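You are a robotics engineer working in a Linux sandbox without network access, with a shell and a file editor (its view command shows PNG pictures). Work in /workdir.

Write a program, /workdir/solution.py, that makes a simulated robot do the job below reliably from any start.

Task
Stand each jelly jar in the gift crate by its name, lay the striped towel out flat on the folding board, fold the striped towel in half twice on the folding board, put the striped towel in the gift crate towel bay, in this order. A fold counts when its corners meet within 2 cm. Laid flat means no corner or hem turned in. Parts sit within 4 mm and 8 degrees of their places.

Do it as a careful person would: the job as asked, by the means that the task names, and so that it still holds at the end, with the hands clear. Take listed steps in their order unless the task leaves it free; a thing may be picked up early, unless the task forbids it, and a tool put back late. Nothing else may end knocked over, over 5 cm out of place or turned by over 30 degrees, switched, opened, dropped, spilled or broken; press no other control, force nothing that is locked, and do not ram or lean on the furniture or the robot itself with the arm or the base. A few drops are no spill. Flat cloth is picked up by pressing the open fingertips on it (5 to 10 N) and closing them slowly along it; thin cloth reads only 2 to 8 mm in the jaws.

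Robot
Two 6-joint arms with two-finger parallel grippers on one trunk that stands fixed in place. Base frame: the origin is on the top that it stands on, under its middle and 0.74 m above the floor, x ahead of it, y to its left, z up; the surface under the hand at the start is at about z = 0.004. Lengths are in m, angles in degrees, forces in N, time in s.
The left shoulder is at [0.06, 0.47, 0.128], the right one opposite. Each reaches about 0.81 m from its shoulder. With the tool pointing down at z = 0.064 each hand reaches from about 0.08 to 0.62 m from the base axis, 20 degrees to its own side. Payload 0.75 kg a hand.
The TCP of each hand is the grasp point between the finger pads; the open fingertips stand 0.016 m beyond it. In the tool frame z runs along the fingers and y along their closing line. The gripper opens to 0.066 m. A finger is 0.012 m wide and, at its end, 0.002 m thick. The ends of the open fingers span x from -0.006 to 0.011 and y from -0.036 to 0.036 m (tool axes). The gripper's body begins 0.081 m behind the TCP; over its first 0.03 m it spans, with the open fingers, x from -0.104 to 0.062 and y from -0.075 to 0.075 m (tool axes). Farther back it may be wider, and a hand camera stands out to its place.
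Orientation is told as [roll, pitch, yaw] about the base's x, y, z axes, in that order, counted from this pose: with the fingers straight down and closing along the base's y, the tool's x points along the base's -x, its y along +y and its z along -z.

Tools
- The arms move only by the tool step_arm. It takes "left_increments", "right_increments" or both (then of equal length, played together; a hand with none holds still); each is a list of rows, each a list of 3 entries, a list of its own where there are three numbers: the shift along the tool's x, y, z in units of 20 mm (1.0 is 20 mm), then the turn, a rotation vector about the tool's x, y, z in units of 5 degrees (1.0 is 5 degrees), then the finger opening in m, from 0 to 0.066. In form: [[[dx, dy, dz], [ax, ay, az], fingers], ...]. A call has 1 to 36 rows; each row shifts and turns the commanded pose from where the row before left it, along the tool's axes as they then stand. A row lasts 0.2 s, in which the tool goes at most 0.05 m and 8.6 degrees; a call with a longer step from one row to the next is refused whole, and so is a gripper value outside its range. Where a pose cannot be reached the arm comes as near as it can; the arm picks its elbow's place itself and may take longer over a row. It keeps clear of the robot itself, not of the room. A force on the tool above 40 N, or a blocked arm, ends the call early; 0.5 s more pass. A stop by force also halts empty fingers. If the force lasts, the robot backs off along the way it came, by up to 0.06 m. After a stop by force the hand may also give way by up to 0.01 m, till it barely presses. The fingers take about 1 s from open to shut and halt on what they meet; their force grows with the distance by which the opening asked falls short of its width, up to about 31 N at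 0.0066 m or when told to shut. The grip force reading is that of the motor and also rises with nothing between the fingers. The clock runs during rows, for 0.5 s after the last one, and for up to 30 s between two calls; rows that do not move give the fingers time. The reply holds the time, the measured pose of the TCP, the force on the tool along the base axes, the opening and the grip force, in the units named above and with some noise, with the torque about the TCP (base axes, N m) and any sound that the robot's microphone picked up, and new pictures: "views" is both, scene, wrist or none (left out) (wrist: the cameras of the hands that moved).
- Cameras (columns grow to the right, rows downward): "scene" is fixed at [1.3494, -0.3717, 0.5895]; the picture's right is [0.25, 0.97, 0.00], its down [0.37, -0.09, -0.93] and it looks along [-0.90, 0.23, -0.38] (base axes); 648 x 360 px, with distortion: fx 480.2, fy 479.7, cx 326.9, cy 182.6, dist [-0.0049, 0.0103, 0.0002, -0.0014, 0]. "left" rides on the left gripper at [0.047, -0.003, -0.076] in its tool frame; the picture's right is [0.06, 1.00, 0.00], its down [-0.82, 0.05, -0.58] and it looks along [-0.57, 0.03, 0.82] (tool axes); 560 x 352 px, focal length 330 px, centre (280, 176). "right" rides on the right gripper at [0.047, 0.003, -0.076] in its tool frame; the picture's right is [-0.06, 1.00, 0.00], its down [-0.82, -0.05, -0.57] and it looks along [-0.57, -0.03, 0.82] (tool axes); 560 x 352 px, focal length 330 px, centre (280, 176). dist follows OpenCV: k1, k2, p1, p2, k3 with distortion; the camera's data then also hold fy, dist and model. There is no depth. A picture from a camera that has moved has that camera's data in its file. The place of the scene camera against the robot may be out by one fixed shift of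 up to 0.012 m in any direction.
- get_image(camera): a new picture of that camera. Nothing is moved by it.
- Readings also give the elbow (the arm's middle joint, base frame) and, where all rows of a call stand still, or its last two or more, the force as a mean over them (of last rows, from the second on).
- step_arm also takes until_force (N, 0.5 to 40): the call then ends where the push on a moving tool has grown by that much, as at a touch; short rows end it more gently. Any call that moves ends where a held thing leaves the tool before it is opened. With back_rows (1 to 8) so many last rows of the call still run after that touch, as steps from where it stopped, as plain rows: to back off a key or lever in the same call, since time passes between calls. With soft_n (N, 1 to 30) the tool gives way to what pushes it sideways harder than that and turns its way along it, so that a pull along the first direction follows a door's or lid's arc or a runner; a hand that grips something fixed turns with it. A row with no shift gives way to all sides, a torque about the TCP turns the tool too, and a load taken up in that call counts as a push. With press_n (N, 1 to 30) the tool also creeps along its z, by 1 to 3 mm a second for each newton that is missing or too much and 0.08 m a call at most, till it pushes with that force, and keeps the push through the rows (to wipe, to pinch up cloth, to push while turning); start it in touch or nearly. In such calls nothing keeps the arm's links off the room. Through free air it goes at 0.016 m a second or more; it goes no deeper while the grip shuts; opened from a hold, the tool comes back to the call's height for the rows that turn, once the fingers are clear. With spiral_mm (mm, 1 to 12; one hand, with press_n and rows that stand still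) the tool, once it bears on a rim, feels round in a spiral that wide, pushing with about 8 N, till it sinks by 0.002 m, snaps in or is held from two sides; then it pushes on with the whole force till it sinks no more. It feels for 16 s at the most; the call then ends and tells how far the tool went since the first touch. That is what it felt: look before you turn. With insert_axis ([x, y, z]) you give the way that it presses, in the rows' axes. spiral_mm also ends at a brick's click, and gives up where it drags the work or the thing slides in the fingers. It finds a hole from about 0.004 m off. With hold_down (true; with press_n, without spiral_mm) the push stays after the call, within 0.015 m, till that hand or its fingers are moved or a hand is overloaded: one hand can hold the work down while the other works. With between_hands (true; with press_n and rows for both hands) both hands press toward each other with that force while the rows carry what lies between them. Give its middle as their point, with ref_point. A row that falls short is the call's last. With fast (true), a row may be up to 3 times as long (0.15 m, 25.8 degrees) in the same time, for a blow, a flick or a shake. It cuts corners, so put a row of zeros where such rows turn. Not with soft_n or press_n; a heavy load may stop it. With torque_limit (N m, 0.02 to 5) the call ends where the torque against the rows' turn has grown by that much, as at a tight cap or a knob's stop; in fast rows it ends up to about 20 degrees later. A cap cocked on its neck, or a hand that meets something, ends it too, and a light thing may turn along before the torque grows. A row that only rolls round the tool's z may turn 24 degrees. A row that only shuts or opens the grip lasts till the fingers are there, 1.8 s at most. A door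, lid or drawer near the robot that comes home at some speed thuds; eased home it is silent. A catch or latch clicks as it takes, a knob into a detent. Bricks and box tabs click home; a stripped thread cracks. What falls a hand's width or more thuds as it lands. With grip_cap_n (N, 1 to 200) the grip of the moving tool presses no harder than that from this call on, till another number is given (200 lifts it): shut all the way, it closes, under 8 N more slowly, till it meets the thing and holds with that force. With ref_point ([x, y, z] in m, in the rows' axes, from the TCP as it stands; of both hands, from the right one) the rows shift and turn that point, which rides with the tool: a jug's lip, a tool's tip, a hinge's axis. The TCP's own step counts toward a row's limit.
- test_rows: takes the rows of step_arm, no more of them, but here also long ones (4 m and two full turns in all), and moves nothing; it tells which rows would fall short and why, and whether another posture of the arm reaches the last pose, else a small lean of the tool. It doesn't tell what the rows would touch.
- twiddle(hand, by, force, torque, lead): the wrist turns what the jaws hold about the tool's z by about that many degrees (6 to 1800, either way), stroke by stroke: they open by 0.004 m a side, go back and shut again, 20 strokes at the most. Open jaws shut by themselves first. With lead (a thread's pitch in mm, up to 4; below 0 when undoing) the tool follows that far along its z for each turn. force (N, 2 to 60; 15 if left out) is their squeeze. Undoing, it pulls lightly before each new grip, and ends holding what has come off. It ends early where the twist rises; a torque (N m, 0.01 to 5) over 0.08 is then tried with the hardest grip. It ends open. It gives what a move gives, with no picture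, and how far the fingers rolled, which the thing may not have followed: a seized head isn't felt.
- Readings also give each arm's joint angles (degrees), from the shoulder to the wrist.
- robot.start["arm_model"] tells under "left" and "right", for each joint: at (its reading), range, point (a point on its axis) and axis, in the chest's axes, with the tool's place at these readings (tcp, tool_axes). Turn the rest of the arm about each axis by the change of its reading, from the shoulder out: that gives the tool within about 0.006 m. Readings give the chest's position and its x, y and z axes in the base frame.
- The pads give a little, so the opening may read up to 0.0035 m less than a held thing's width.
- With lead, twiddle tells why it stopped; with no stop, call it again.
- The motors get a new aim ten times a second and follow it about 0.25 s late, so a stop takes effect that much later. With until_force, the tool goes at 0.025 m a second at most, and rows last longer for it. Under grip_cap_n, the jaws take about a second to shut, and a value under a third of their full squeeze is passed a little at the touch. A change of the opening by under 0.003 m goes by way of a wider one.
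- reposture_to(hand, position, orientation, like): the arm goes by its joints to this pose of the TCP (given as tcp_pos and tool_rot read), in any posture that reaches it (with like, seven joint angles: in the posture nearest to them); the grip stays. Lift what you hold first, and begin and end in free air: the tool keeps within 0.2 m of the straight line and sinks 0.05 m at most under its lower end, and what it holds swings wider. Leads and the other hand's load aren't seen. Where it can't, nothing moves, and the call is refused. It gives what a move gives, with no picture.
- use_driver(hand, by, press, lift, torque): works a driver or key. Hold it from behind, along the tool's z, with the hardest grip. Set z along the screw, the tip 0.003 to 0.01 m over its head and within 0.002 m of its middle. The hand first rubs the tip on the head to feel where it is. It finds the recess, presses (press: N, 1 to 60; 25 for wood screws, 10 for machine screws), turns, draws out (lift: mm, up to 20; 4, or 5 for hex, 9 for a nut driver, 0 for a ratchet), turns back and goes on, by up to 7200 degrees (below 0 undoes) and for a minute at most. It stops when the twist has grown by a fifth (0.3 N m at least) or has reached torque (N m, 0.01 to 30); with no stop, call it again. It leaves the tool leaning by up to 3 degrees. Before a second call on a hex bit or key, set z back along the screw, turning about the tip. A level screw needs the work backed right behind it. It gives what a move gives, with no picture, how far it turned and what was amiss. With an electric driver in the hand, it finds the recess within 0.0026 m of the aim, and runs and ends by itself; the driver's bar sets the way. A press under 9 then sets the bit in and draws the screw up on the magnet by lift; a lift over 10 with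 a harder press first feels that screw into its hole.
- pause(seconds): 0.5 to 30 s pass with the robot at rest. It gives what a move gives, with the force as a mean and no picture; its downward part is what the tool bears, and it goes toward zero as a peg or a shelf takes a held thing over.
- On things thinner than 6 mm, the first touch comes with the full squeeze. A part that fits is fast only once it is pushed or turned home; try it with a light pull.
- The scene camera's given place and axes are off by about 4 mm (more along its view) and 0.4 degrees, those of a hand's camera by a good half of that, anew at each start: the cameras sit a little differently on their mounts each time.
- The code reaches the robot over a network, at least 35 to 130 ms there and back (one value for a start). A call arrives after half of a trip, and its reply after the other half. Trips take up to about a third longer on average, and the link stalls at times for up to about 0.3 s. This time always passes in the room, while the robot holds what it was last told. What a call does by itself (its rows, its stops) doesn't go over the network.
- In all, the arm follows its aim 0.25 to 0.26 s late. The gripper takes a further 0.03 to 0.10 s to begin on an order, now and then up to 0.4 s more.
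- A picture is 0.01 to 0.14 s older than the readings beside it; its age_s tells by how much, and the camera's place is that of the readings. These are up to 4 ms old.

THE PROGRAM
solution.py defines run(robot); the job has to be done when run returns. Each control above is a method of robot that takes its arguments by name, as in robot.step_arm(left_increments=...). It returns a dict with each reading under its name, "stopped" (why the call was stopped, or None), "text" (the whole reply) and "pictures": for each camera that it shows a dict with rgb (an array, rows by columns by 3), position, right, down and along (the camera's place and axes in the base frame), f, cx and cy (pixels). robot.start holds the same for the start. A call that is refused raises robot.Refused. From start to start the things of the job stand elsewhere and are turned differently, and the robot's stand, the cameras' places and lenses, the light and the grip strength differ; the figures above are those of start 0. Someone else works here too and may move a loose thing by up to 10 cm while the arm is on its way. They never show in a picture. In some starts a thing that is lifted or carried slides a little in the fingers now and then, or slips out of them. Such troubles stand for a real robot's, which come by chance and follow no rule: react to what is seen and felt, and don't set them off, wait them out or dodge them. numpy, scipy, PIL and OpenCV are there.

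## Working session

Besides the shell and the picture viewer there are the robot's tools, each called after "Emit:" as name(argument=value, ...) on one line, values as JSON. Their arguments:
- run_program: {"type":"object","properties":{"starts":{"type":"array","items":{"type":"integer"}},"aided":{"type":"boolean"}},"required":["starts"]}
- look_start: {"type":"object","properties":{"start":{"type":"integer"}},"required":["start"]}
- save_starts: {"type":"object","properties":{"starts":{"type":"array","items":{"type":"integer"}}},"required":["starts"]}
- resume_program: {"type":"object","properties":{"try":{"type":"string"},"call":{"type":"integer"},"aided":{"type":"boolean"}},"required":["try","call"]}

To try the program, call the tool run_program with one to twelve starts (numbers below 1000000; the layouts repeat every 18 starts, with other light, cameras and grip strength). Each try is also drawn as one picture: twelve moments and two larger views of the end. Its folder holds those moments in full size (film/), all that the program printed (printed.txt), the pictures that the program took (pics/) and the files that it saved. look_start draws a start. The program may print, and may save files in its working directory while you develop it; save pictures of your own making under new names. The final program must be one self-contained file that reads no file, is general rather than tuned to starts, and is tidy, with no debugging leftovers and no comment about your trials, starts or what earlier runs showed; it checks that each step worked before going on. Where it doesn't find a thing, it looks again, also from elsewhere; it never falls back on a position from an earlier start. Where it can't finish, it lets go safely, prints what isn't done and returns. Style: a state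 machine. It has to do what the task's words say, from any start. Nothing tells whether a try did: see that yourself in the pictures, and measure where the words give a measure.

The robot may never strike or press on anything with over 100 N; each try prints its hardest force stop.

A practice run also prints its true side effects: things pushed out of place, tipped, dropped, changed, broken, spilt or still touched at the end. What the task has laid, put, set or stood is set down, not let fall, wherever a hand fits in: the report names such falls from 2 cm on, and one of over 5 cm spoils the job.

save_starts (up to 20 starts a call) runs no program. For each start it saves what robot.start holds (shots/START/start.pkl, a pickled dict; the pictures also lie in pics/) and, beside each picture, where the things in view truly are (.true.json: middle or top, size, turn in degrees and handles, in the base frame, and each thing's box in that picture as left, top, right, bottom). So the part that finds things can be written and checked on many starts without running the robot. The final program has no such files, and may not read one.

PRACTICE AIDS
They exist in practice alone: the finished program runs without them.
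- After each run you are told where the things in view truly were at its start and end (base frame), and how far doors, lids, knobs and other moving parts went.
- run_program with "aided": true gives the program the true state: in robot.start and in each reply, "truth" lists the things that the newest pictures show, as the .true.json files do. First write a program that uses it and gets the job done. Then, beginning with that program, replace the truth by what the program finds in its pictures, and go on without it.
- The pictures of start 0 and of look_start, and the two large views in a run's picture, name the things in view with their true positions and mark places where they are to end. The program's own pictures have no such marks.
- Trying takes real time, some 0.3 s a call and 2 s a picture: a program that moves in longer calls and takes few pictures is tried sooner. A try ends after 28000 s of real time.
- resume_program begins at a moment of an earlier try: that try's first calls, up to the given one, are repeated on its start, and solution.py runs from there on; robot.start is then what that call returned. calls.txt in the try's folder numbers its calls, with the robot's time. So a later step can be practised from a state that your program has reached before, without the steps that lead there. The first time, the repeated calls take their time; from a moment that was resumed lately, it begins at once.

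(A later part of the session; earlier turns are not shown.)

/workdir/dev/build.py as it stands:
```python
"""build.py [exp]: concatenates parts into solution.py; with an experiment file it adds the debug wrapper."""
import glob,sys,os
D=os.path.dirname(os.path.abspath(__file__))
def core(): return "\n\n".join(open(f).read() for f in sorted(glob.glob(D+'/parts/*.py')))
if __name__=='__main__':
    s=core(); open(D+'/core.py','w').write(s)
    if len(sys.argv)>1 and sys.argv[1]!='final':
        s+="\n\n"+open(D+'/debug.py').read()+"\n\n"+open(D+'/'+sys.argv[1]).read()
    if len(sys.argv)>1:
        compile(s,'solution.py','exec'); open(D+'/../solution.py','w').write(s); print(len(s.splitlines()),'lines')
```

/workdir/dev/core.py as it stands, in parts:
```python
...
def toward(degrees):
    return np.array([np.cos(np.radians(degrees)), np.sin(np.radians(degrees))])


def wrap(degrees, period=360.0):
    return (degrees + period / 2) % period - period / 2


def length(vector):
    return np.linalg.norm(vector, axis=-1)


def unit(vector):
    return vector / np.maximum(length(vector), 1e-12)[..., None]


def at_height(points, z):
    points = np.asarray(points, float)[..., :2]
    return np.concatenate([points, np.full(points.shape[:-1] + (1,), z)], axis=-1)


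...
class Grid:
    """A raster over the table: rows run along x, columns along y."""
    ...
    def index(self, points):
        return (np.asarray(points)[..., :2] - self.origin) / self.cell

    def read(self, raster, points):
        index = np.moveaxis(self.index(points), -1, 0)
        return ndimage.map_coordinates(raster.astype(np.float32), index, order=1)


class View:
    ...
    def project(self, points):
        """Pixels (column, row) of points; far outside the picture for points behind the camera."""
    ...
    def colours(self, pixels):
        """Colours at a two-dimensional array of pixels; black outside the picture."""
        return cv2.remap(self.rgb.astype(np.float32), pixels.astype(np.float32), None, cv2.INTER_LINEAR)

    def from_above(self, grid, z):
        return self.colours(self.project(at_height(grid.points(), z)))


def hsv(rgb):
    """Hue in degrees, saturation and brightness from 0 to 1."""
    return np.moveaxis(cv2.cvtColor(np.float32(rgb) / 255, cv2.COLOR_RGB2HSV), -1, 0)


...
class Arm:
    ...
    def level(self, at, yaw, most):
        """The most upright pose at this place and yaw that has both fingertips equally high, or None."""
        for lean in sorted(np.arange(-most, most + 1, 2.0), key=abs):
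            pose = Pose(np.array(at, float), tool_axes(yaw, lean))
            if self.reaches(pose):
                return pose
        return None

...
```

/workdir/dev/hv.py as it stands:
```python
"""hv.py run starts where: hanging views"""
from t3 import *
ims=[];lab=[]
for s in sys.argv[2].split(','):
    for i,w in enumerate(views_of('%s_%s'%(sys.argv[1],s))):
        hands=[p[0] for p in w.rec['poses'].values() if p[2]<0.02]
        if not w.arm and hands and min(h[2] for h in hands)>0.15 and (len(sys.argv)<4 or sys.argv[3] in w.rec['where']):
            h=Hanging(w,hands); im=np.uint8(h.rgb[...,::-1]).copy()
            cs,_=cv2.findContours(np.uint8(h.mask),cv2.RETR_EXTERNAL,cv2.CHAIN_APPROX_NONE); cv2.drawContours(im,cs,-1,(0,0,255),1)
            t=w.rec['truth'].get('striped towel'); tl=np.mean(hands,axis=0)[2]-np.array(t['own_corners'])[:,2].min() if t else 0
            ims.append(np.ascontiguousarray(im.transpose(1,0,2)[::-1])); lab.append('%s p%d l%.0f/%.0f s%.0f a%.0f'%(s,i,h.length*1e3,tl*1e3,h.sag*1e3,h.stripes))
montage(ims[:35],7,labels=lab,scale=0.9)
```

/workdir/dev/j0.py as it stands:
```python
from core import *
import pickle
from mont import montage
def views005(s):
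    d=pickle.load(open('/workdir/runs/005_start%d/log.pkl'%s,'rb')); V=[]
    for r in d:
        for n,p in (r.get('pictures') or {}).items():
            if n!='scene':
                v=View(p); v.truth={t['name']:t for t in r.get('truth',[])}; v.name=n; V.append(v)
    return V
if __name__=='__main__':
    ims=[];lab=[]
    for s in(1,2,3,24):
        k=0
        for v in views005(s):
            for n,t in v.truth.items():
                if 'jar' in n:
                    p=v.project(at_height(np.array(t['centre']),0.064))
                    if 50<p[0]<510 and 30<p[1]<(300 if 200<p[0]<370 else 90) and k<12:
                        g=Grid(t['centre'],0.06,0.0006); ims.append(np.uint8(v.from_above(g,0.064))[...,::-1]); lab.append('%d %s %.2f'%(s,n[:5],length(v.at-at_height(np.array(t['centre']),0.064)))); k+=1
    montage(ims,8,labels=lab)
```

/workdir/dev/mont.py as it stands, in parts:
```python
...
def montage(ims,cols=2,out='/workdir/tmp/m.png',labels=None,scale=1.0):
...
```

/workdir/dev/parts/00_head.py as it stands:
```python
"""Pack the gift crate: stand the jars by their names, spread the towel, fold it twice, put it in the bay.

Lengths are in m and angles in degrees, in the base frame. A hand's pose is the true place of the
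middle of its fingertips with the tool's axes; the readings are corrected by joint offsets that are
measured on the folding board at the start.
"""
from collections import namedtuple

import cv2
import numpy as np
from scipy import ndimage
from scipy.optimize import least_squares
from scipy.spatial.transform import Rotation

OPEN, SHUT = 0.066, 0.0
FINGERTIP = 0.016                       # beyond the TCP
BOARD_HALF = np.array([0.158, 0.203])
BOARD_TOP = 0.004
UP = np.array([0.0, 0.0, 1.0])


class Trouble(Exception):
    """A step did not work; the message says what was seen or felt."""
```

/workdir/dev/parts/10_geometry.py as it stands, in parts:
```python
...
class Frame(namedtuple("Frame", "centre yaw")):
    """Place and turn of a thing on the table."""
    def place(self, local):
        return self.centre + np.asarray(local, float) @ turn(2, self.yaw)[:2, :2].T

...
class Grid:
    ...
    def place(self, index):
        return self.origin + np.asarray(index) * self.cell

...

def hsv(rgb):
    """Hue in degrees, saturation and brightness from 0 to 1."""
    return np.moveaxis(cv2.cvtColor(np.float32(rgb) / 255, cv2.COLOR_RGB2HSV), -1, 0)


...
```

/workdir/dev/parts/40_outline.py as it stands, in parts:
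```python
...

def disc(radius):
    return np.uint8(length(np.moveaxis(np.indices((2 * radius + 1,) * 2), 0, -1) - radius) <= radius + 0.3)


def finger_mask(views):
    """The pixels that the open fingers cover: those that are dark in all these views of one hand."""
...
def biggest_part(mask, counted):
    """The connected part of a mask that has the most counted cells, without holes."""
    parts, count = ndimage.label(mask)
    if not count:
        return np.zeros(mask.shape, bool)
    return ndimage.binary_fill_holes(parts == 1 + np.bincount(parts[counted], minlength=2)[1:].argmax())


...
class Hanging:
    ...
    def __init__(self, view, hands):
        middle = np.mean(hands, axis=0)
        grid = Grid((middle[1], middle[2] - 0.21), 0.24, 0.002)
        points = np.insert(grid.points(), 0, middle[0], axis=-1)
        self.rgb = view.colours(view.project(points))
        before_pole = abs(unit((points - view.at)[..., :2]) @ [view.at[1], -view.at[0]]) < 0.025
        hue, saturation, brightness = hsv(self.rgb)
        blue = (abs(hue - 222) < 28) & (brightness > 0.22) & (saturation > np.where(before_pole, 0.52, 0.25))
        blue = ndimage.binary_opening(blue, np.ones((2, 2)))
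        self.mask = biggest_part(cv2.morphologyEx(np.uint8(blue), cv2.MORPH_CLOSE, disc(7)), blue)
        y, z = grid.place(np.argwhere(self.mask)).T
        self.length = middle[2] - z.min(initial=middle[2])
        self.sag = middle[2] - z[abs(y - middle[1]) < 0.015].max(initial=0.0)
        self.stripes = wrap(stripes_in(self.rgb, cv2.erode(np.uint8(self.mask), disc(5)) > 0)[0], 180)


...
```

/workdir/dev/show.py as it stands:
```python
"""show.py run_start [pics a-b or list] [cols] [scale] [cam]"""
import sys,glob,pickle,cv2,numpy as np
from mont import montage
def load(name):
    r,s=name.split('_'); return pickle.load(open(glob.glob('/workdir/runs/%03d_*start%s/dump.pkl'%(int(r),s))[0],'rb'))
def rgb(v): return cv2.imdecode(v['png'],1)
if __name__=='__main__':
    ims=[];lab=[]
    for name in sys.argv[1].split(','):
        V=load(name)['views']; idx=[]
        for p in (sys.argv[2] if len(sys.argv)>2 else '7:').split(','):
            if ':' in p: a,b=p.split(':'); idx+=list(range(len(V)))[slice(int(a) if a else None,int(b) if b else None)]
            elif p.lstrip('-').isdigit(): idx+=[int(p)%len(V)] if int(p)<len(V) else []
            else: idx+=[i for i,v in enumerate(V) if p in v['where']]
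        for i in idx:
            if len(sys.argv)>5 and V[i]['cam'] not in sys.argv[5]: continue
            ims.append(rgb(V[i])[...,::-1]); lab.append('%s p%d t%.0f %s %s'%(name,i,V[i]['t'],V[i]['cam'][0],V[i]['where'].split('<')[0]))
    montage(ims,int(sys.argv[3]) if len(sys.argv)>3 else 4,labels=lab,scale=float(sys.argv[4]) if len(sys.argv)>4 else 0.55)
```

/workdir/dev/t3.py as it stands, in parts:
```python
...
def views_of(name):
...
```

View /workdir/tmp/m2.png

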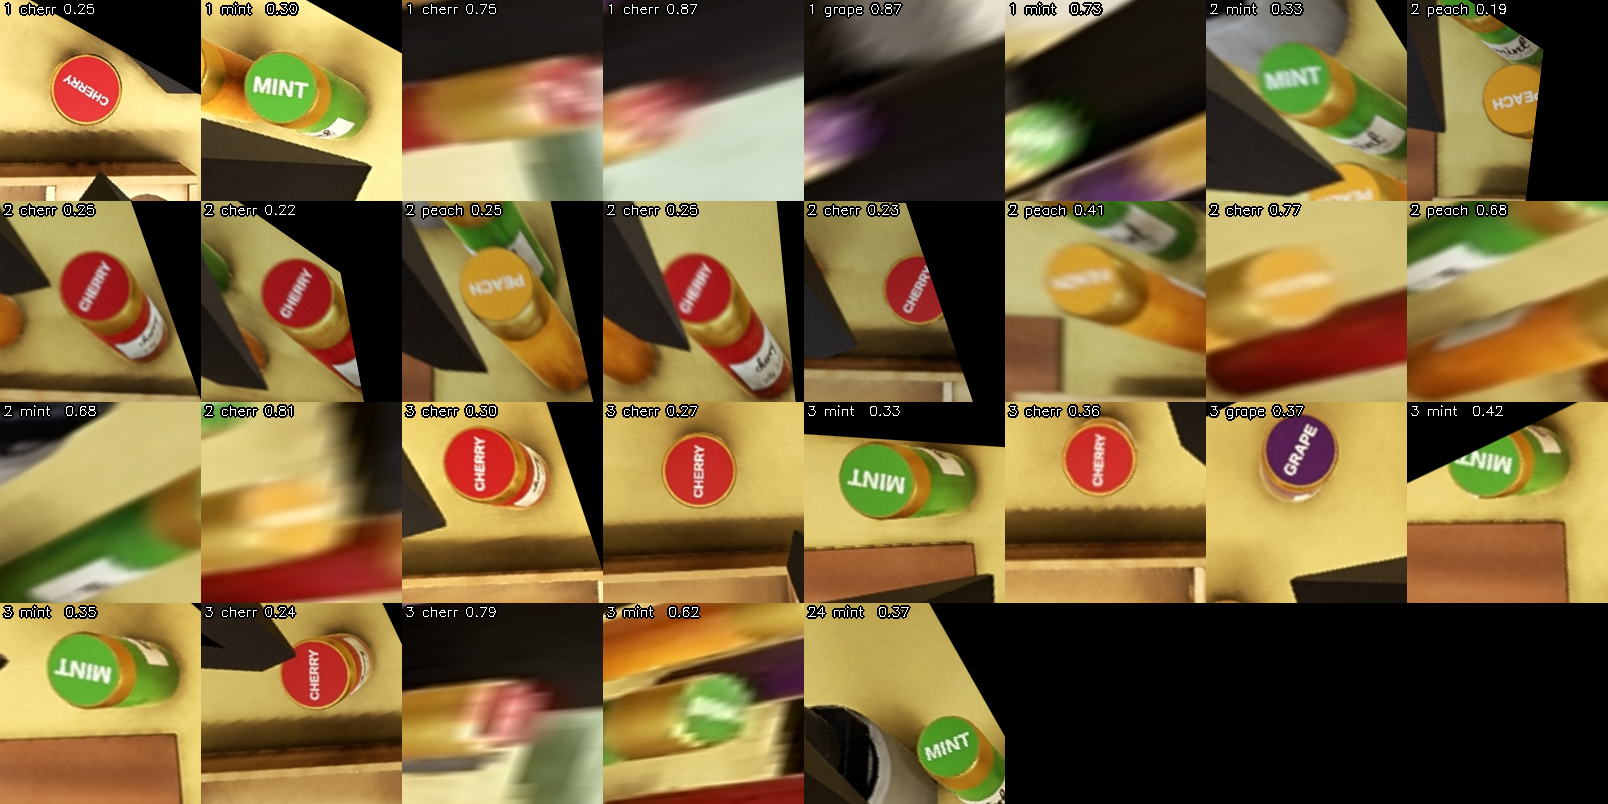

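View /workdir/tmp/m.png

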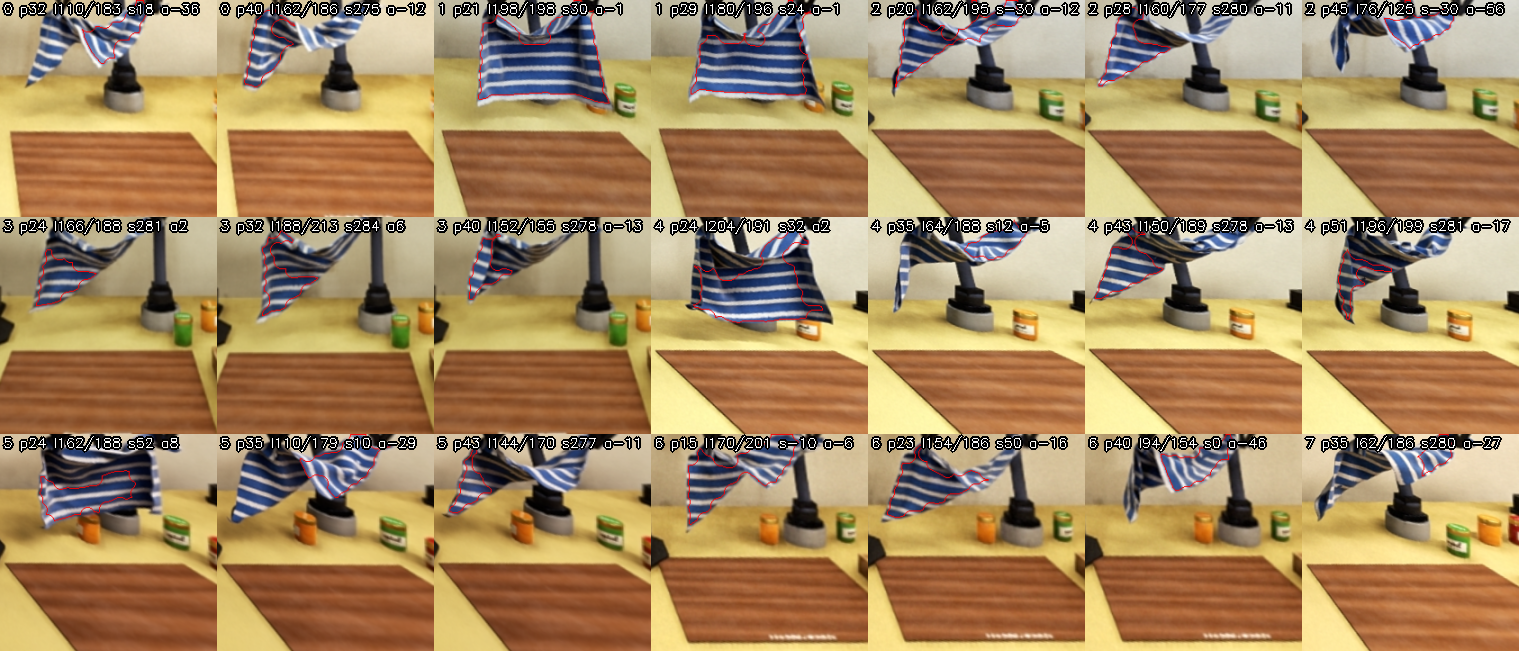

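```bash
cd /workdir/dev; python - <<'E'
p='parts/40_outline.py'; s=open(p).read()
a=s.index('        grid = Grid((middle[1], middle[2] - 0.21)'); b=s.index('        y, z = grid.place')
s=s[:a]+'''        grid = Grid((middle[1], middle[2] / 2 + 0.02), (0.17, middle[2] / 2), 0.002)
        points = np.insert(grid.points(), 0, middle[0], axis=-1)
        self.rgb = view.colours(view.project(points))
        red, green, blue = np.moveaxis(ndimage.gaussian_filter(self.rgb, (1, 1, 0)), -1, 0)
        before_pole = abs(unit((points - view.at)[..., :2]) @ [view.at[1], -view.at[0]]) < 0.022
        blue = (blue > np.where(before_pole, 1.9, 1.15) * red + 6) & (blue > green)
        joined = cv2.morphologyEx(np.uint8(blue), cv2.MORPH_CLOSE, disc(7)) > 0
        self.mask = joined & biggest_part(cv2.dilate(np.uint8(joined), disc(13)), blue)
'''+s[b:]
open(p,'w').write(s)
E
python build.py; sed -i 's/montage(ims\[:35\],7,labels=lab,scale=0.9)/montage(ims[:35],7,labels=lab,scale=1.3)/' hv.py; python hv.py 11 0,1,2,3,4,5,6,7
```

```text
(no output)
```

View /workdir/tmp/m.png

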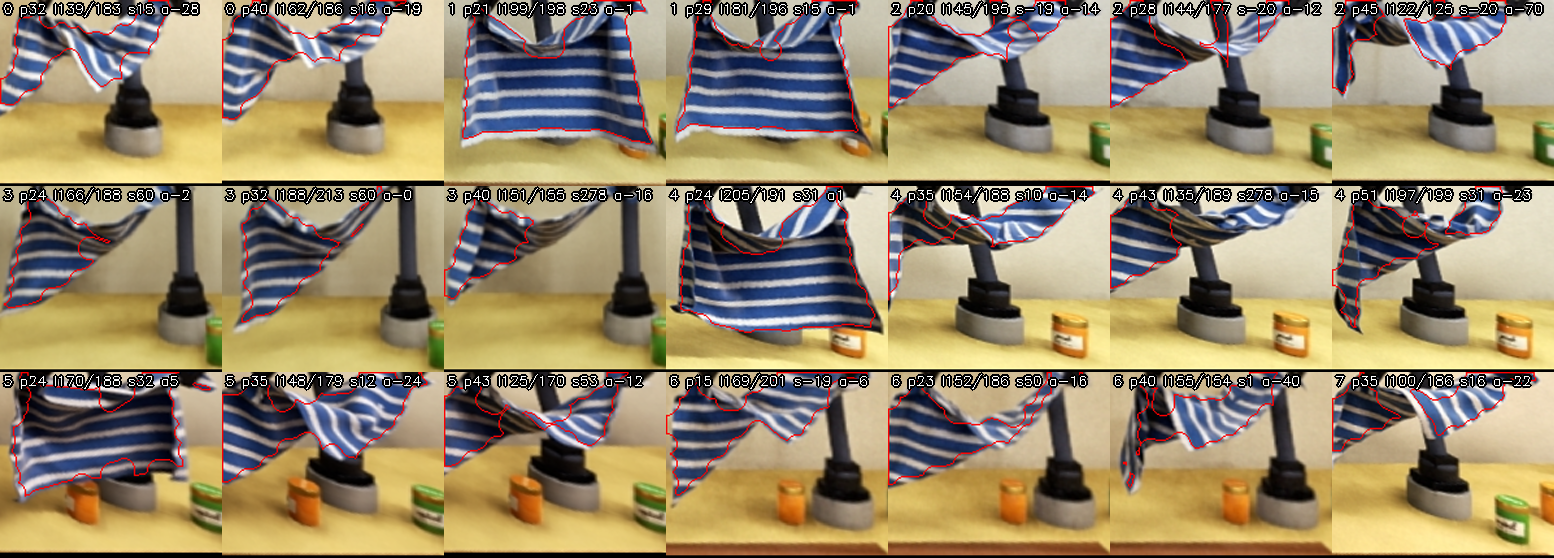

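```bash
cd /workdir/dev; cat > j1.py <<'E'
from t3 import *
import collections
S=collections.defaultdict(list); ims=[];lab=[]
for name in ['9_%d'%s for s in (0,1,2,3,4,5,6,7,8,9,10,12)]+['8_14','8_17']:
    done=collections.Counter()
    for w in views_of(name):
        if not w.arm or not hasattr(w.arm,'fingers'): continue
        for n,t in w.rec['truth'].items():
            if 'jar' in n:
                c=at_height(np.array(t['centre']),0.064); ring=c+at_height(0.024*toward(np.arange(0,360,30)).T,0); p=w.project(ring).round().astype(int)
                if (p>3).all() and (p<[556,348]).all() and not w.arm.fingers[p[:,1],p[:,0]].any() and unit(w.at-c)[2]>0.6 and done[n]<1:
                    done[n]+=1
                    g=Grid(c,0.04,0.0008); a=w.from_above(g,0.064); ims.append(np.uint8(a)[...,::-1]); lab.append(name)
                    m=length(g.points()-c[:2])<0.015; h,s,v=hsv(a); k=m&(s>np.median(s[m]))
                    S[n].append((np.median(wrap(h[k]-120)+120),np.median(s[k]),np.median(v[k])))
for n,x in S.items(): x=np.array(x); print(n,len(x),x.min(0).round(2),x.max(0).round(2))
montage(ims,12,labels=lab,scale=1.3)
E
python j1.py
```

```text
peach jelly jar 3 [32.28  0.82  0.95] [41.98  0.89  1.  ]
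mint jelly jar 1 [99.28  0.71  0.71] [99.28  0.71  0.71]
```

View /workdir/tmp/m.png

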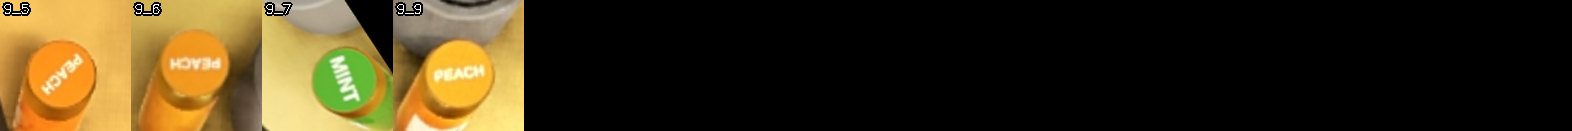

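```bash
cd /workdir/dev; cat > parts/33_crate.py <<'E'
# ---------------------------------------------------------------- seeing the jars and the crate

JAR_HEIGHT, JAR_RADIUS, LID_RADIUS = 0.064, 0.022, 0.0205       # the lid's coloured disc
CRATE_FLOOR, HOLE_PLATE, HOLE_RADIUS = 0.006, 0.037, 0.0235
HOLES = np.array([[x, 0.1145] for x in (-0.093, -0.031, 0.031, 0.093)])        # in the crate's frame
LABELS = HOLES - [0, 0.0415]
BAY = np.array([0.0, -0.048])
HUES = {"cherry": (355, 17), "peach": (36, 10), "grape": (290, 45), "mint": (110, 35)}      # middle and spread

Circle = namedtuple("Circle", "at radius support")


def around(raster, radius):
    """The mean of a raster over a disc round each cell."""
    kernel = disc(round(radius)).astype(np.float32)
    return cv2.filter2D(np.float32(raster), -1, kernel / kernel.sum())


def spot(raster, radius, margin):
    """How far a raster is higher on a disc round each cell than on a ring round that disc."""
    inner, outer = (round(radius) + 1) ** 2, round(radius + margin) ** 2
    ring = (outer * around(raster, radius + margin) - inner * around(raster, radius + 1)) / (outer - inner)
    return around(raster, radius - 1) - ring


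def tint(rgb, flavour):
    """How strongly each cell has this flavour's colour, from 0 to 1."""
    hue, saturation, brightness = hsv(rgb)
    middle, spread = HUES[flavour]
    return saturation * (abs(wrap(hue - middle)) < spread) * (brightness > 0.15)


def lid_score(above, flavour, cell):
    """High at the middle of a disc of this flavour's colour that has white lettering on it."""
    plain = cv2.morphologyEx(above, cv2.MORPH_OPEN, disc(round(0.004 / cell)))
    colour = tint(plain, flavour)
    lettering = (above - plain).min(axis=-1) * colour / 255
    return spot(colour, LID_RADIUS / cell, 0.007 / cell) + np.minimum(5 * around(lettering, 0.014 / cell), 0.4)


def hole_score(above, cell):
    """High at the middle of a dark disc in light wood."""
    darkness = np.where(is_wood(above), 1 - above.mean(axis=-1) / np.percentile(above.mean(axis=-1), 90), 0.5)
    return spot(darkness, HOLE_RADIUS / cell, 0.006 / cell)


def fit_circle(view, centre, radius, level):
    """The level circle near this one at which `level` of the colours rises most steeply outward."""
    ways = toward(np.arange(0, 360, 4)).T
    circle = np.array([*centre[:2], radius])
    for search in (0.006, 0.003, 0.0015):
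        radii = circle[2] + np.arange(-search, search, 0.0001)
        pixels = view.project(at_height(circle[:2] + ways[:, None] * radii[:, None], centre[2]))
        slopes = ndimage.gaussian_filter1d(level(view.colours(pixels)), 3, axis=1, order=1, mode="nearest")
        edge = ways @ circle[:2] + radii[slopes.argmax(axis=1)]
        fit = least_squares(lambda x: np.append(ways @ x[:2] + x[2] - edge, x[2] - radius), circle, loss="cauchy",
                            f_scale=search / 8, x_scale=0.001)
        circle = fit.x
    pixel = length(view.at - centre) / view.focal[0]
    return Circle(np.array([*circle[:2], centre[2]]), circle[2], np.mean(abs(fit.fun) < 0.0003 + 0.5 * pixel))


def find_lid(view, flavour, near, within):
    """This flavour's lid within some distance of a point, at that point's height. None if it is not seen."""
    grid = Grid(near, within + 0.03, 0.002)
    above = view.from_above(grid, near[2])
    score = lid_score(above, flavour, grid.cell)
    steep = unit(view.at - at_height(grid.points(), near[2]))[..., 2] > 0.55
    peaks = (score == ndimage.maximum_filter(score, 9)) & (score > 0.3) & steep & (length(grid.points() - near[:2]) < within)
    for index in sorted(np.argwhere(peaks), key=lambda index: -score[tuple(index)])[:4]:
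        centre = at_height(grid.place(index), near[2])
        colours = above[length(grid.points() - centre[:2]) < 0.016]
        own = np.median(colours[colours.min(axis=1) <= np.median(colours.min(axis=1))], axis=0)
        lid = fit_circle(view, centre, LID_RADIUS, lambda rgb: np.log(40 + length(rgb - own)))
        lid = lid._replace(support=(lid.support, score[tuple(index)]))
        if lid.support[0] > 0.45 and abs(lid.radius / LID_RADIUS - 1) < 0.2:
            return lid
    return None


def find_hole(view, near):
    """The crate's hole within a centimetre or two of this place. None if it is not seen."""
    grid = Grid(near, 0.05, 0.001)
    score = hole_score(view.from_above(grid, HOLE_PLATE), grid.cell) * (length(grid.points() - near[:2]) < 0.02)
    centre = at_height(grid.place(np.unravel_index(score.argmax(), score.shape)), HOLE_PLATE)
    hole = fit_circle(view, centre, HOLE_RADIUS, lambda rgb: np.log(20 + rgb.mean(axis=-1)))
    return hole if hole.support > 0.45 and abs(hole.radius / HOLE_RADIUS - 1) < 0.15 and score.max() > 0.1 else None


def find_crate(view, near, within):
    """The crate by its row of holes, empty or not, and their labels. Gives how well they fit, and its frame."""
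    grid = Grid(near, within + 0.13, 0.002)
    plate, lids = view.from_above(grid, HOLE_PLATE), view.from_above(grid, CRATE_FLOOR + JAR_HEIGHT)
    slots = np.max([hole_score(plate, grid.cell)] + [0.5 * lid_score(lids, f, grid.cell) for f in HUES], axis=0)
    labels = np.max([spot(tint(plate, flavour), 0.008 / grid.cell, 0.012 / grid.cell) for flavour in HUES], axis=0)
    best = (0.0, None)
    for yaw in range(0, 360, 2):
        total = 0
        for raster, places in ((np.minimum(slots, 0.4), HOLES), (np.minimum(labels, 0.25), LABELS)):
            for row, column in Frame(np.zeros(2), yaw).place(places - HOLES.mean(axis=0)) / grid.cell:
                total = total + cv2.warpAffine(raster, np.array([[1, 0, -column], [0, 1, -row]]), grid.shape[::-1])
        if total.max() / 4 > best[0]:
            middle = grid.place(np.unravel_index(total.argmax(), total.shape))
            best = (total.max() / 4, Frame(Frame(middle, yaw).place(-HOLES.mean(axis=0)), wrap(yaw)))
    return best


def read_labels(view, crate):
    """The number of each flavour's hole, by the colours of the labels."""
    patch = Grid((0, 0), (0.005, 0.013), 0.001).points()
    colours = [view.colours(view.project(at_height(crate.place(label + patch), HOLE_PLATE))) for label in LABELS]
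    fits = [[tint(colour, flavour).mean() for colour in colours] for flavour in HUES]
    return dict(zip(HUES, linear_sum_assignment(fits, maximize=True)[1])), np.round(fits, 2)
E
python - <<'E'
p='parts/00_head.py'; s=open(p).read(); s=s.replace('import least_squares','import least_squares, linear_sum_assignment'); open(p,'w').write(s)
p='parts/40_outline.py'; s=open(p).read()
d='''def disc(radius):
    return np.uint8(length(np.moveaxis(np.indices((2 * radius + 1,) * 2), 0, -1) - radius) <= radius + 0.3)


'''
s=s.replace(d,'').replace('(0.17, middle[2] / 2)','(0.2, middle[2] / 2)').replace('self.length = middle[2] - z.min(initial=middle[2])','self.length = middle[2] - z.min(initial=middle[2]) + 0.012         # with the white hem'); open(p,'w').write(s)
p='parts/10_geometry.py'; s=open(p).read(); s=s.replace('def hsv(rgb):',d+'def hsv(rgb):')
s+='''

def is_wood(rgb):
    hue, saturation, _ = hsv(rgb)
    return (hue > 5) & (hue < 60) & (saturation > 0.1)
'''
open(p,'w').write(s)
E
python build.py
cat > j2.py <<'E'
from t3 import *
from j0 import views005
import time
V=[(str(s),v,v.truth) for s in(1,2,3,24) for v in views005(s) if v.name=='left']
for s in (0,1,2,3,4,5,6,7,8,9,10,12): V+=[('9_%d'%s,w,w.rec['truth']) for w in views_of('9_%d'%s)[:7] if w.arm]
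for name,v,T in V:
    out=[]
    for f in HUES:
        l=find_lid(v,f,np.array([0.15,0.2,0.064]),0.4); t=T.get(f+' jelly jar')
        if l: out.append('%s e%s r%.1f s%.2f/%.2f'%(f[:2],'%.0f'%(1e3*length(l.at[:2]-t['centre'][:2])) if t else '?',l.radius*1e3,*l.support))
    t0=time.time(); sc,c=find_crate(v,np.array([0.33,0.3]),0.15); t=T.get('gift crate'); dt=time.time()-t0
    if sc>0.25: out.append('CRATE %.2f e%s yaw %.0f %s'%(sc,'%.0f'%(1e3*length(c.centre-t['centre'][:2])) if t else '?',c.yaw,[int(x) for x in read_labels(v,c)[0].values()]))
    if out: print(name,' | '.join(out))
print(dt)
E
python j2.py
```

```text
1 pe e429 r19.5 s0.58/0.59 | gr e290 r19.5 s0.56/0.34 | CRATE 0.36 e100 yaw -88 [1, 0, 2, 3]
1 ch e11 r19.6 s0.99/0.81 | pe e161 r18.9 s0.66/0.68 | mi e15 r20.2 s0.99/0.86 | CRATE 0.39 e268 yaw -88 [1, 0, 2, 3]
1 pe e11 r20.5 s0.58/0.50 | CRATE 0.36 e59 yaw 146 [0, 2, 1, 3]
1 ch e14 r19.8 s0.82/0.76 | pe e51 r17.7 s0.79/0.60 | CRATE 0.36 e163 yaw -66 [0, 2, 1, 3]
1 ch e11 r19.8 s0.71/0.80 | pe e412 r17.9 s0.52/0.72 | gr e13 r20.3 s1.00/1.03 | CRATE 0.46 e19 yaw -4 [0, 1, 2, 3]
1 CRATE 0.36 e155 yaw 126 [1, 0, 2, 3]
1 pe e453 r19.4 s0.62/0.60 | gr e268 r17.9 s0.68/0.31 | CRATE 0.50 e14 yaw 4 [0, 1, 2, 3]
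1 pe e438 r18.1 s0.58/0.71 | gr e309 r21.1 s0.53/0.31 | CRATE 0.44 e25 yaw 6 [0, 1, 2, 3]
1 CRATE 0.38 e83 yaw -180 [0, 2, 1, 3]
1 ch e113 r19.3 s0.52/0.56 | pe e433 r19.1 s0.82/0.53 | gr e307 r19.1 s0.56/0.35 | CRATE 0.65 e221 yaw -180 [0, 2, 1, 3]
1 ch e12 r19.3 s0.63/0.71 | pe e395 r18.9 s0.64/0.78 | CRATE 0.35 e245 yaw 0 [0, 3, 1, 2]
1 pe e177 r19.6 s0.47/0.48 | mi e35 r18.5 s0.55/0.50 | CRATE 0.41 e133 yaw 156 [0, 2, 1, 3]
1 pe e9 r20.1 s0.60/0.55 | CRATE 0.38 e74 yaw -178 [0, 3, 1, 2]
1 pe e404 r19.5 s0.62/0.45 | CRATE 0.36 e175 yaw -82 [0, 1, 2, 3]
1 ch e111 r16.6 s0.52/0.43 | pe e281 r17.4 s0.46/0.66 | CRATE 0.33 e216 yaw -82 [0, 1, 2, 3]
1 pe e200 r20.0 s0.62/0.38 | CRATE 0.35 e214 yaw -134 [3, 1, 0, 2]
1 pe e358 r19.3 s0.47/0.45 | CRATE 0.37 e228 yaw 52 [0, 2, 1, 3]
1 pe e16 r17.8 s0.53/0.57 | mi e12 r20.5 s0.64/0.83 | CRATE 0.38 e263 yaw -50 [1, 0, 2, 3]
1 pe e240 r18.5 s0.48/0.63 | CRATE 0.39 e158 yaw 174 [0, 2, 1, 3]
1 pe e17 r19.0 s0.46/0.51 | mi e43 r18.5 s0.49/0.58 | CRATE 0.35 e171 yaw 174 [1, 0, 2, 3]
1 pe e398 r17.1 s0.54/0.58 | CRATE 0.40 e35 yaw -26 [0, 3, 1, 2]
1 pe e180 r17.5 s0.49/0.50 | CRATE 0.35 e177 yaw 88 [0, 2, 1, 3]
1 pe e8 r19.7 s0.64/0.59 | CRATE 0.45 e11 yaw 4 [0, 1, 2, 3]
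2 pe e326 r21.9 s0.49/0.31 | gr e212 r22.1 s0.65/0.34 | CRATE 0.35 e19 yaw -86 [0, 1, 2, 3]
2 pe e11 r20.6 s0.86/0.46 | mi e15 r20.6 s0.90/0.55 | CRATE 0.38 e264 yaw -128 [0, 1, 2, 3]
2 pe e276 r18.1 s0.64/0.41 | CRATE 0.33 e21 yaw 10 [1, 0, 2, 3]
2 pe e6 r20.1 s0.69/0.74 | CRATE 0.55 e214 yaw -4 [0, 3, 1, 2]
2 ch e10 r20.3 s1.00/1.00 | pe e53 r18.1 s0.62/0.44 | CRATE 0.47 e64 yaw 2 [1, 2, 3, 0]
2 pe e291 r18.0 s0.48/0.43 | CRATE 0.31 e101 yaw -156 [0, 3, 1, 2]
2 ch e5 r20.4 s1.00/0.93 | pe e123 r18.4 s0.48/0.50 | CRATE 0.37 e254 yaw -126 [1, 2, 0, 3]
2 pe e47 r21.3 s0.54/0.48 | CRATE 0.28 e151 yaw 124 [3, 1, 2, 0]
2 ch e118 r19.0 s0.57/0.43 | pe e176 r19.2 s0.51/0.42 | gr e193 r21.8 s0.52/0.35 | CRATE 0.52 e12 yaw -2 [0, 1, 2, 3]
2 ch e7 r17.1 s0.63/0.67 | pe e157 r20.6 s0.54/0.55 | CRATE 0.28 e130 yaw 166 [2, 1, 0, 3]
2 pe e260 r18.4 s0.64/0.37 | CRATE 0.54 e77 yaw 168 [0, 1, 2, 3]
2 pe e40 r17.7 s0.55/0.47 | CRATE 0.38 e216 yaw 4 [0, 1, 2, 3]
2 pe e131 r19.0 s0.52/0.42 | CRATE 0.32 e70 yaw -96 [1, 0, 2, 3]
2 pe e16 r20.3 s0.53/0.52 | CRATE 0.44 e139 yaw 152 [0, 2, 1, 3]
2 ch e2 r17.9 s0.65/0.81 | pe e263 r19.9 s0.55/0.52 | CRATE 0.36 e199 yaw -138 [0, 2, 1, 3]
2 pe e4 r18.3 s0.75/0.48 | CRATE 0.34 e252 yaw 0 [0, 3, 1, 2]
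2 ch e106 r19.1 s0.53/0.39 | pe e126 r22.8 s0.51/0.50 | CRATE 0.37 e124 yaw 82 [2, 1, 0, 3]
2 pe e88 r18.3 s0.45/0.41 | CRATE 0.34 e238 yaw -150 [0, 1, 2, 3]
2 ch e11 r19.5 s0.66/0.76 | pe e67 r20.6 s0.49/0.52 | CRATE 0.39 e9 yaw 4 [0, 1, 2, 3]
2 pe e255 r20.0 s0.47/0.31 | CRATE 0.32 e62 yaw -96 [0, 1, 2, 3]
2 ch e38 r17.0 s0.56/0.39 | pe e155 r18.4 s0.51/0.49 | CRATE 0.33 e53 yaw -92 [0, 1, 2, 3]
2 pe e304 r17.7 s0.62/0.33 | gr e201 r18.2 s0.46/0.39 | mi e392 r19.0 s0.51/0.31 | CRATE 0.47 e63 yaw -2 [1, 2, 3, 0]
2 ch e11 r19.7 s0.92/0.86 | pe e224 r18.6 s0.48/0.41 | gr e193 r21.4 s0.56/0.32 | CRATE 0.59 e6 yaw -2 [0, 1, 2, 3]
3 pe e445 r20.4 s0.56/0.63 | CRATE 0.35 e155 yaw -152 [1, 0, 2, 3]
3 ch e27 r21.0 s0.92/0.93 | pe e175 r20.9 s0.55/0.52 | gr e292 r19.7 s0.62/0.31 | mi e387 r22.6 s0.64/0.33 | CRATE 0.36 e197 yaw -162 [1, 2, 0, 3]
3 pe e184 r19.4 s0.56/0.66 | mi e24 r18.9 s0.57/0.59 | CRATE 0.37 e209 yaw -28 [0, 1, 2, 3]
3 pe e273 r20.6 s0.45/0.39 | CRATE 0.46 e290 yaw -8 [0, 2, 1, 3]
3 pe e388 r17.2 s0.65/0.48 | CRATE 0.38 e258 yaw -2 [0, 2, 1, 3]
3 ch e19 r20.4 s1.00/0.98 | pe e367 r18.1 s0.64/0.83 | mi e22 r21.5 s0.86/0.88 | CRATE 0.45 e295 yaw -90 [0, 1, 2, 3]
3 pe e175 r19.5 s0.56/0.51 | CRATE 0.44 e287 yaw 4 [0, 3, 1, 2]
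3 CRATE 0.42 e176 yaw 160 [0, 3, 1, 2]
3 ch e26 r19.9 s1.00/0.91 | pe e156 r17.7 s0.57/0.46 | gr e32 r20.9 s1.00/0.96 | mi e21 r17.2 s0.64/0.68 | CRATE 0.47 e99 yaw -2 [1, 0, 3, 2]
3 pe e148 r17.4 s0.55/0.48 | mi e22 r20.7 s0.90/0.82 | CRATE 0.41 e225 yaw -18 [1, 0, 2, 3]
3 ch e134 r20.3 s0.47/0.54 | pe e406 r19.1 s0.54/0.60 | gr e331 r20.0 s0.46/0.35 | CRATE 0.49 e38 yaw -8 [0, 1, 2, 3]
3 ch e19 r19.5 s0.95/0.90 | pe e415 r17.4 s0.58/0.63 | CRATE 0.38 e227 yaw -154 [1, 2, 0, 3]
3 pe e231 r20.4 s0.58/0.46 | CRATE 0.39 e158 yaw -62 [0, 2, 1, 3]
3 pe e338 r16.8 s0.48/0.37 | CRATE 0.37 e218 yaw 10 [0, 2, 1, 3]
3 pe e212 r18.4 s0.49/0.44 | CRATE 0.35 e222 yaw 64 [0, 2, 1, 3]
3 pe e187 r17.9 s0.48/0.75 | CRATE 0.37 e119 yaw -130 [1, 0, 2, 3]
3 pe e179 r20.7 s0.51/0.59 | CRATE 0.42 e147 yaw 98 [0, 2, 1, 3]
3 ch e121 r18.4 s0.58/0.54 | pe e261 r18.4 s0.59/0.44 | CRATE 0.35 e137 yaw 164 [1, 0, 2, 3]
3 ch e33 r22.8 s0.57/1.01 | pe e193 r16.5 s0.49/0.49 | CRATE 0.35 e200 yaw -46 [0, 1, 2, 3]
3 ch e126 r20.2 s0.45/0.31 | pe e294 r18.6 s0.57/0.60 | gr e326 r19.9 s0.54/0.37 | mi e411 r20.3 s0.54/0.37 | CRATE 0.58 e20 yaw 4 [0, 1, 2, 3]
3 pe e197 r17.4 s0.55/0.44 | CRATE 0.35 e85 yaw -62 [1, 0, 2, 3]
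3 ch e54 r23.1 s0.73/0.97 | pe e243 r19.3 s0.53/0.55 | gr e317 r18.3 s0.63/0.32 | CRATE 0.53 e18 yaw 6 [0, 1, 2, 3]
3 pe e361 r18.8 s0.53/0.49 | gr e324 r19.2 s0.53/0.43 | mi e405 r18.3 s0.54/0.36 | CRATE 0.54 e22 yaw 6 [0, 1, 2, 3]
24 pe e404 r18.3 s0.52/0.53 | CRATE 0.32 e57 yaw -78 [1, 0, 2, 3]
24 pe e361 r18.7 s0.49/0.48 | CRATE 0.55 e4 yaw 168 [1, 0, 2, 3]
24 ch e221 r17.8 s0.60/0.42 | pe e275 r18.5 s0.55/0.52 | CRATE 0.42 e15 yaw -12 [0, 1, 2, 3]
24 pe e378 r17.0 s0.54/0.54 | CRATE 0.46 e227 yaw 0 [0, 3, 1, 2]
24 pe e257 r17.9 s0.47/0.49 | mi e73 r18.2 s0.64/0.80 | CRATE 0.41 e211 yaw -10 [0, 1, 2, 3]
24 pe e245 r20.5 s0.45/0.47 | CRATE 0.44 e73 yaw -180 [0, 1, 2, 3]
24 pe e410 r17.5 s0.48/0.45 | CRATE 0.45 e212 yaw -4 [0, 1, 2, 3]
24 ch e36 r17.8 s0.82/0.91 | pe e417 r19.5 s0.52/0.70 | CRATE 0.34 e160 yaw 176 [1, 0, 2, 3]
24 pe e240 r18.6 s0.47/0.63 | CRATE 0.34 e241 yaw 86 [0, 2, 1, 3]
24 ch e208 r17.7 s0.57/0.37 | pe e351 r19.0 s0.51/0.50 | CRATE 0.39 e40 yaw 2 [1, 0, 2, 3]
24 pe e277 r20.8 s0.55/0.51 | CRATE 0.37 e222 yaw -22 [1, 0, 2, 3]
24 pe e394 r19.4 s0.51/0.43 | CRATE 0.41 e64 yaw -82 [0, 2, 1, 3]
24 pe e134 r17.9 s0.55/0.54 | CRATE 0.40 e238 yaw -2 [0, 3, 1, 2]
24 pe e237 r19.6 s0.45/0.61 | CRATE 0.53 e219 yaw -8 [0, 1, 2, 3]
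24 pe e250 r18.6 s0.51/0.58 | CRATE 0.37 e221 yaw -16 [0, 1, 2, 3]
24 pe e103 r17.5 s0.54/0.55 | CRATE 0.46 e190 yaw -10 [1, 0, 2, 3]
24 ch e208 r16.7 s0.49/0.34 | pe e359 r18.6 s0.55/0.50 | CRATE 0.40 e105 yaw 170 [0, 3, 1, 2]
24 pe e392 r16.7 s0.58/0.59 | mi e37 r17.8 s0.84/0.89 | CRATE 0.36 e149 yaw 112 [0, 1, 2, 3]
24 pe e286 r17.9 s0.51/0.52 | CRATE 0.38 e221 yaw -4 [0, 3, 1, 2]
24 pe e258 r20.2 s0.52/0.61 | CRATE 0.53 e21 yaw -170 [0, 2, 1, 3]
24 ch e19 r18.6 s0.86/1.05 | pe e428 r19.2 s0.54/0.72 | mi e44 r16.8 s0.58/0.46 | CRATE 0.40 e52 yaw -180 [1, 0, 2, 3]
24 pe e400 r19.4 s0.45/0.57 | mi e102 r20.5 s0.55/0.37 | CRATE 0.36 e136 yaw -56 [0, 2, 1, 3]
24 pe e251 r19.8 s0.48/0.68 | mi e68 r20.1 s0.49/0.55 | CRATE 0.38 e171 yaw 10 [0, 1, 2, 3]
9_0 pe e457 r19.3 s0.62/0.41 | CRATE 0.41 e153 yaw 162 [0, 1, 2, 3]
9_0 pe e398 r16.6 s0.56/0.39
9_0 pe e137 r16.6 s0.54/0.48 | CRATE 0.39 e293 yaw -32 [1, 0, 2, 3]
9_0 pe e181 r16.7 s0.64/0.58 | CRATE 0.53 e238 yaw -20 [1, 0, 2, 3]
9_0 CRATE 0.41 e260 yaw -78 [3, 0, 2, 1]
9_0 pe e299 r17.7 s0.60/0.46
9_1 pe e73 r17.5 s0.59/0.41 | CRATE 0.39 e248 yaw 48 [0, 2, 1, 3]
9_1 pe e164 r18.6 s0.49/0.47
9_1 pe e141 r17.7 s0.66/0.49 | CRATE 0.33 e94 yaw -86 [0, 2, 1, 3]
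9_1 pe e155 r16.9 s0.57/0.73 | CRATE 0.54 e234 yaw -14 [1, 0, 2, 3]
9_1 CRATE 0.47 e288 yaw -170 [0, 2, 1, 3]
9_1 pe e272 r18.9 s0.71/0.56 | CRATE 0.51 e245 yaw 44 [2, 0, 1, 3]
9_2 pe e26 r17.9 s0.63/0.48
9_2 pe e55 r19.0 s0.63/0.51 | CRATE 0.34 e260 yaw 0 [0, 2, 1, 3]
9_2 pe e101 r17.2 s0.47/0.45
9_2 CRATE 0.38 e245 yaw -166 [1, 2, 0, 3]
9_3 pe e310 r17.4 s0.52/0.47 | CRATE 0.38 e240 yaw 4 [1, 0, 2, 3]
9_3 pe e319 r19.3 s0.62/0.32
9_3 pe e166 r16.7 s0.47/0.53 | mi e21 r20.9 s0.66/0.93 | CRATE 0.41 e257 yaw 4 [0, 2, 1, 3]
9_3 pe e201 r18.2 s0.59/0.54
9_3 CRATE 0.61 e189 yaw 176 [1, 0, 2, 3]
9_3 pe e330 r17.5 s0.69/0.46
9_4 pe e174 r20.8 s0.53/0.52 | CRATE 0.44 e59 yaw -180 [0, 3, 1, 2]
9_4 pe e170 r16.8 s0.57/0.49
9_4 pe e147 r17.4 s0.57/0.66 | CRATE 0.36 e241 yaw -36 [0, 2, 1, 3]
9_4 pe e248 r18.4 s0.46/0.52
9_4 CRATE 0.36 e323 yaw -66 [0, 1, 3, 2]
9_4 pe e289 r20.7 s0.65/0.42
9_5 pe e314 r18.6 s0.48/0.45
9_5 pe e65 r18.2 s0.52/0.50
9_5 pe e28 r19.6 s0.55/0.43 | CRATE 0.50 e243 yaw -2 [1, 0, 2, 3]
9_5 pe e401 r21.1 s0.56/0.66
9_5 CRATE 0.40 e100 yaw -98 [0, 2, 1, 3]
9_5 pe e312 r20.5 s0.62/0.38
9_6 pe e349 r18.3 s0.45/0.57
9_6 pe e93 r16.4 s0.48/0.32
9_6 pe e233 r17.4 s0.57/0.46 | CRATE 0.46 e182 yaw 34 [0, 1, 2, 3]
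9_6 pe e390 r19.4 s0.57/0.66
9_6 CRATE 0.52 e214 yaw 170 [0, 3, 1, 2]
9_6 pe e323 r20.0 s0.68/0.51
9_7 pe e253 r19.4 s0.65/0.40 | mi e72 r20.3 s0.67/0.40 | CRATE 0.42 e63 yaw 178 [1, 0, 2, 3]
9_7 pe e235 r17.5 s0.51/0.36
9_7 pe e169 r19.8 s0.45/0.45 | mi e14 r18.5 s0.98/0.74 | CRATE 0.34 e246 yaw 34 [1, 0, 2, 3]
9_7 pe e203 r16.7 s0.54/0.54
9_7 CRATE 0.35 e293 yaw 4 [0, 1, 2, 3]
9_7 pe e304 r18.0 s0.64/0.35
9_8 pe e148 r19.0 s0.56/0.38 | CRATE 0.38 e77 yaw 176 [0, 3, 1, 2]
9_8 pe e117 r20.6 s0.73/0.57 | CRATE 0.38 e104 yaw -84 [1, 0, 2, 3]
9_8 pe e366 r17.6 s0.55/0.64
9_8 CRATE 0.63 e225 yaw -172 [0, 3, 1, 2]
9_9 pe e315 r16.7 s0.48/0.51 | CRATE 0.40 e227 yaw 0 [1, 0, 2, 3]
9_9 pe e163 r20.0 s0.71/0.47 | CRATE 0.42 e113 yaw -102 [1, 0, 2, 3]
9_9 pe e167 r21.2 s0.70/0.42
9_9 CRATE 0.57 e204 yaw -172 [0, 2, 1, 3]
9_10 pe e80 r20.8 s0.64/0.37 | CRATE 0.59 e232 yaw -6 [1, 0, 2, 3]
9_10 pe e393 r16.9 s0.69/0.41 | CRATE 0.39 e211 yaw -66 [1, 0, 2, 3]
9_10 pe e197 r17.1 s0.51/0.58
9_10 CRATE 0.45 e144 yaw 6 [0, 1, 2, 3]
9_10 pe e293 r19.6 s0.63/0.47
9_12 pe e343 r20.3 s0.54/0.38 | CRATE 0.35 e56 yaw 178 [0, 3, 1, 2]
9_12 CRATE 0.31 e94 yaw -162 [0, 2, 1, 3]
9_12 pe e12 r19.1 s0.66/0.66 | CRATE 0.36 e242 yaw -2 [0, 1, 2, 3]
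9_12 pe e351 r20.2 s0.64/0.42 | CRATE 0.43 e72 yaw -170 [0, 3, 1, 2]
9_12 CRATE 0.51 e67 yaw -20 [0, 1, 2, 3]
9_12 pe e192 r18.6 s0.56/0.53 | CRATE 0.44 e291 yaw 4 [3, 0, 1, 2]
0.603510856628418/workdir/dev/core.py:571: RuntimeWarning: divide by zero encountered in divide
  darkness = np.where(is_wood(above), 1 - above.mean(axis=-1) / np.percentile(above.mean(axis=-1), 90), 0.5)
/workdir/dev/core.py:571: RuntimeWarning: invalid value encountered in divide
  darkness = np.where(is_wood(above), 1 - above.mean(axis=-1) / np.percentile(above.mean(axis=-1), 90), 0.5)
```

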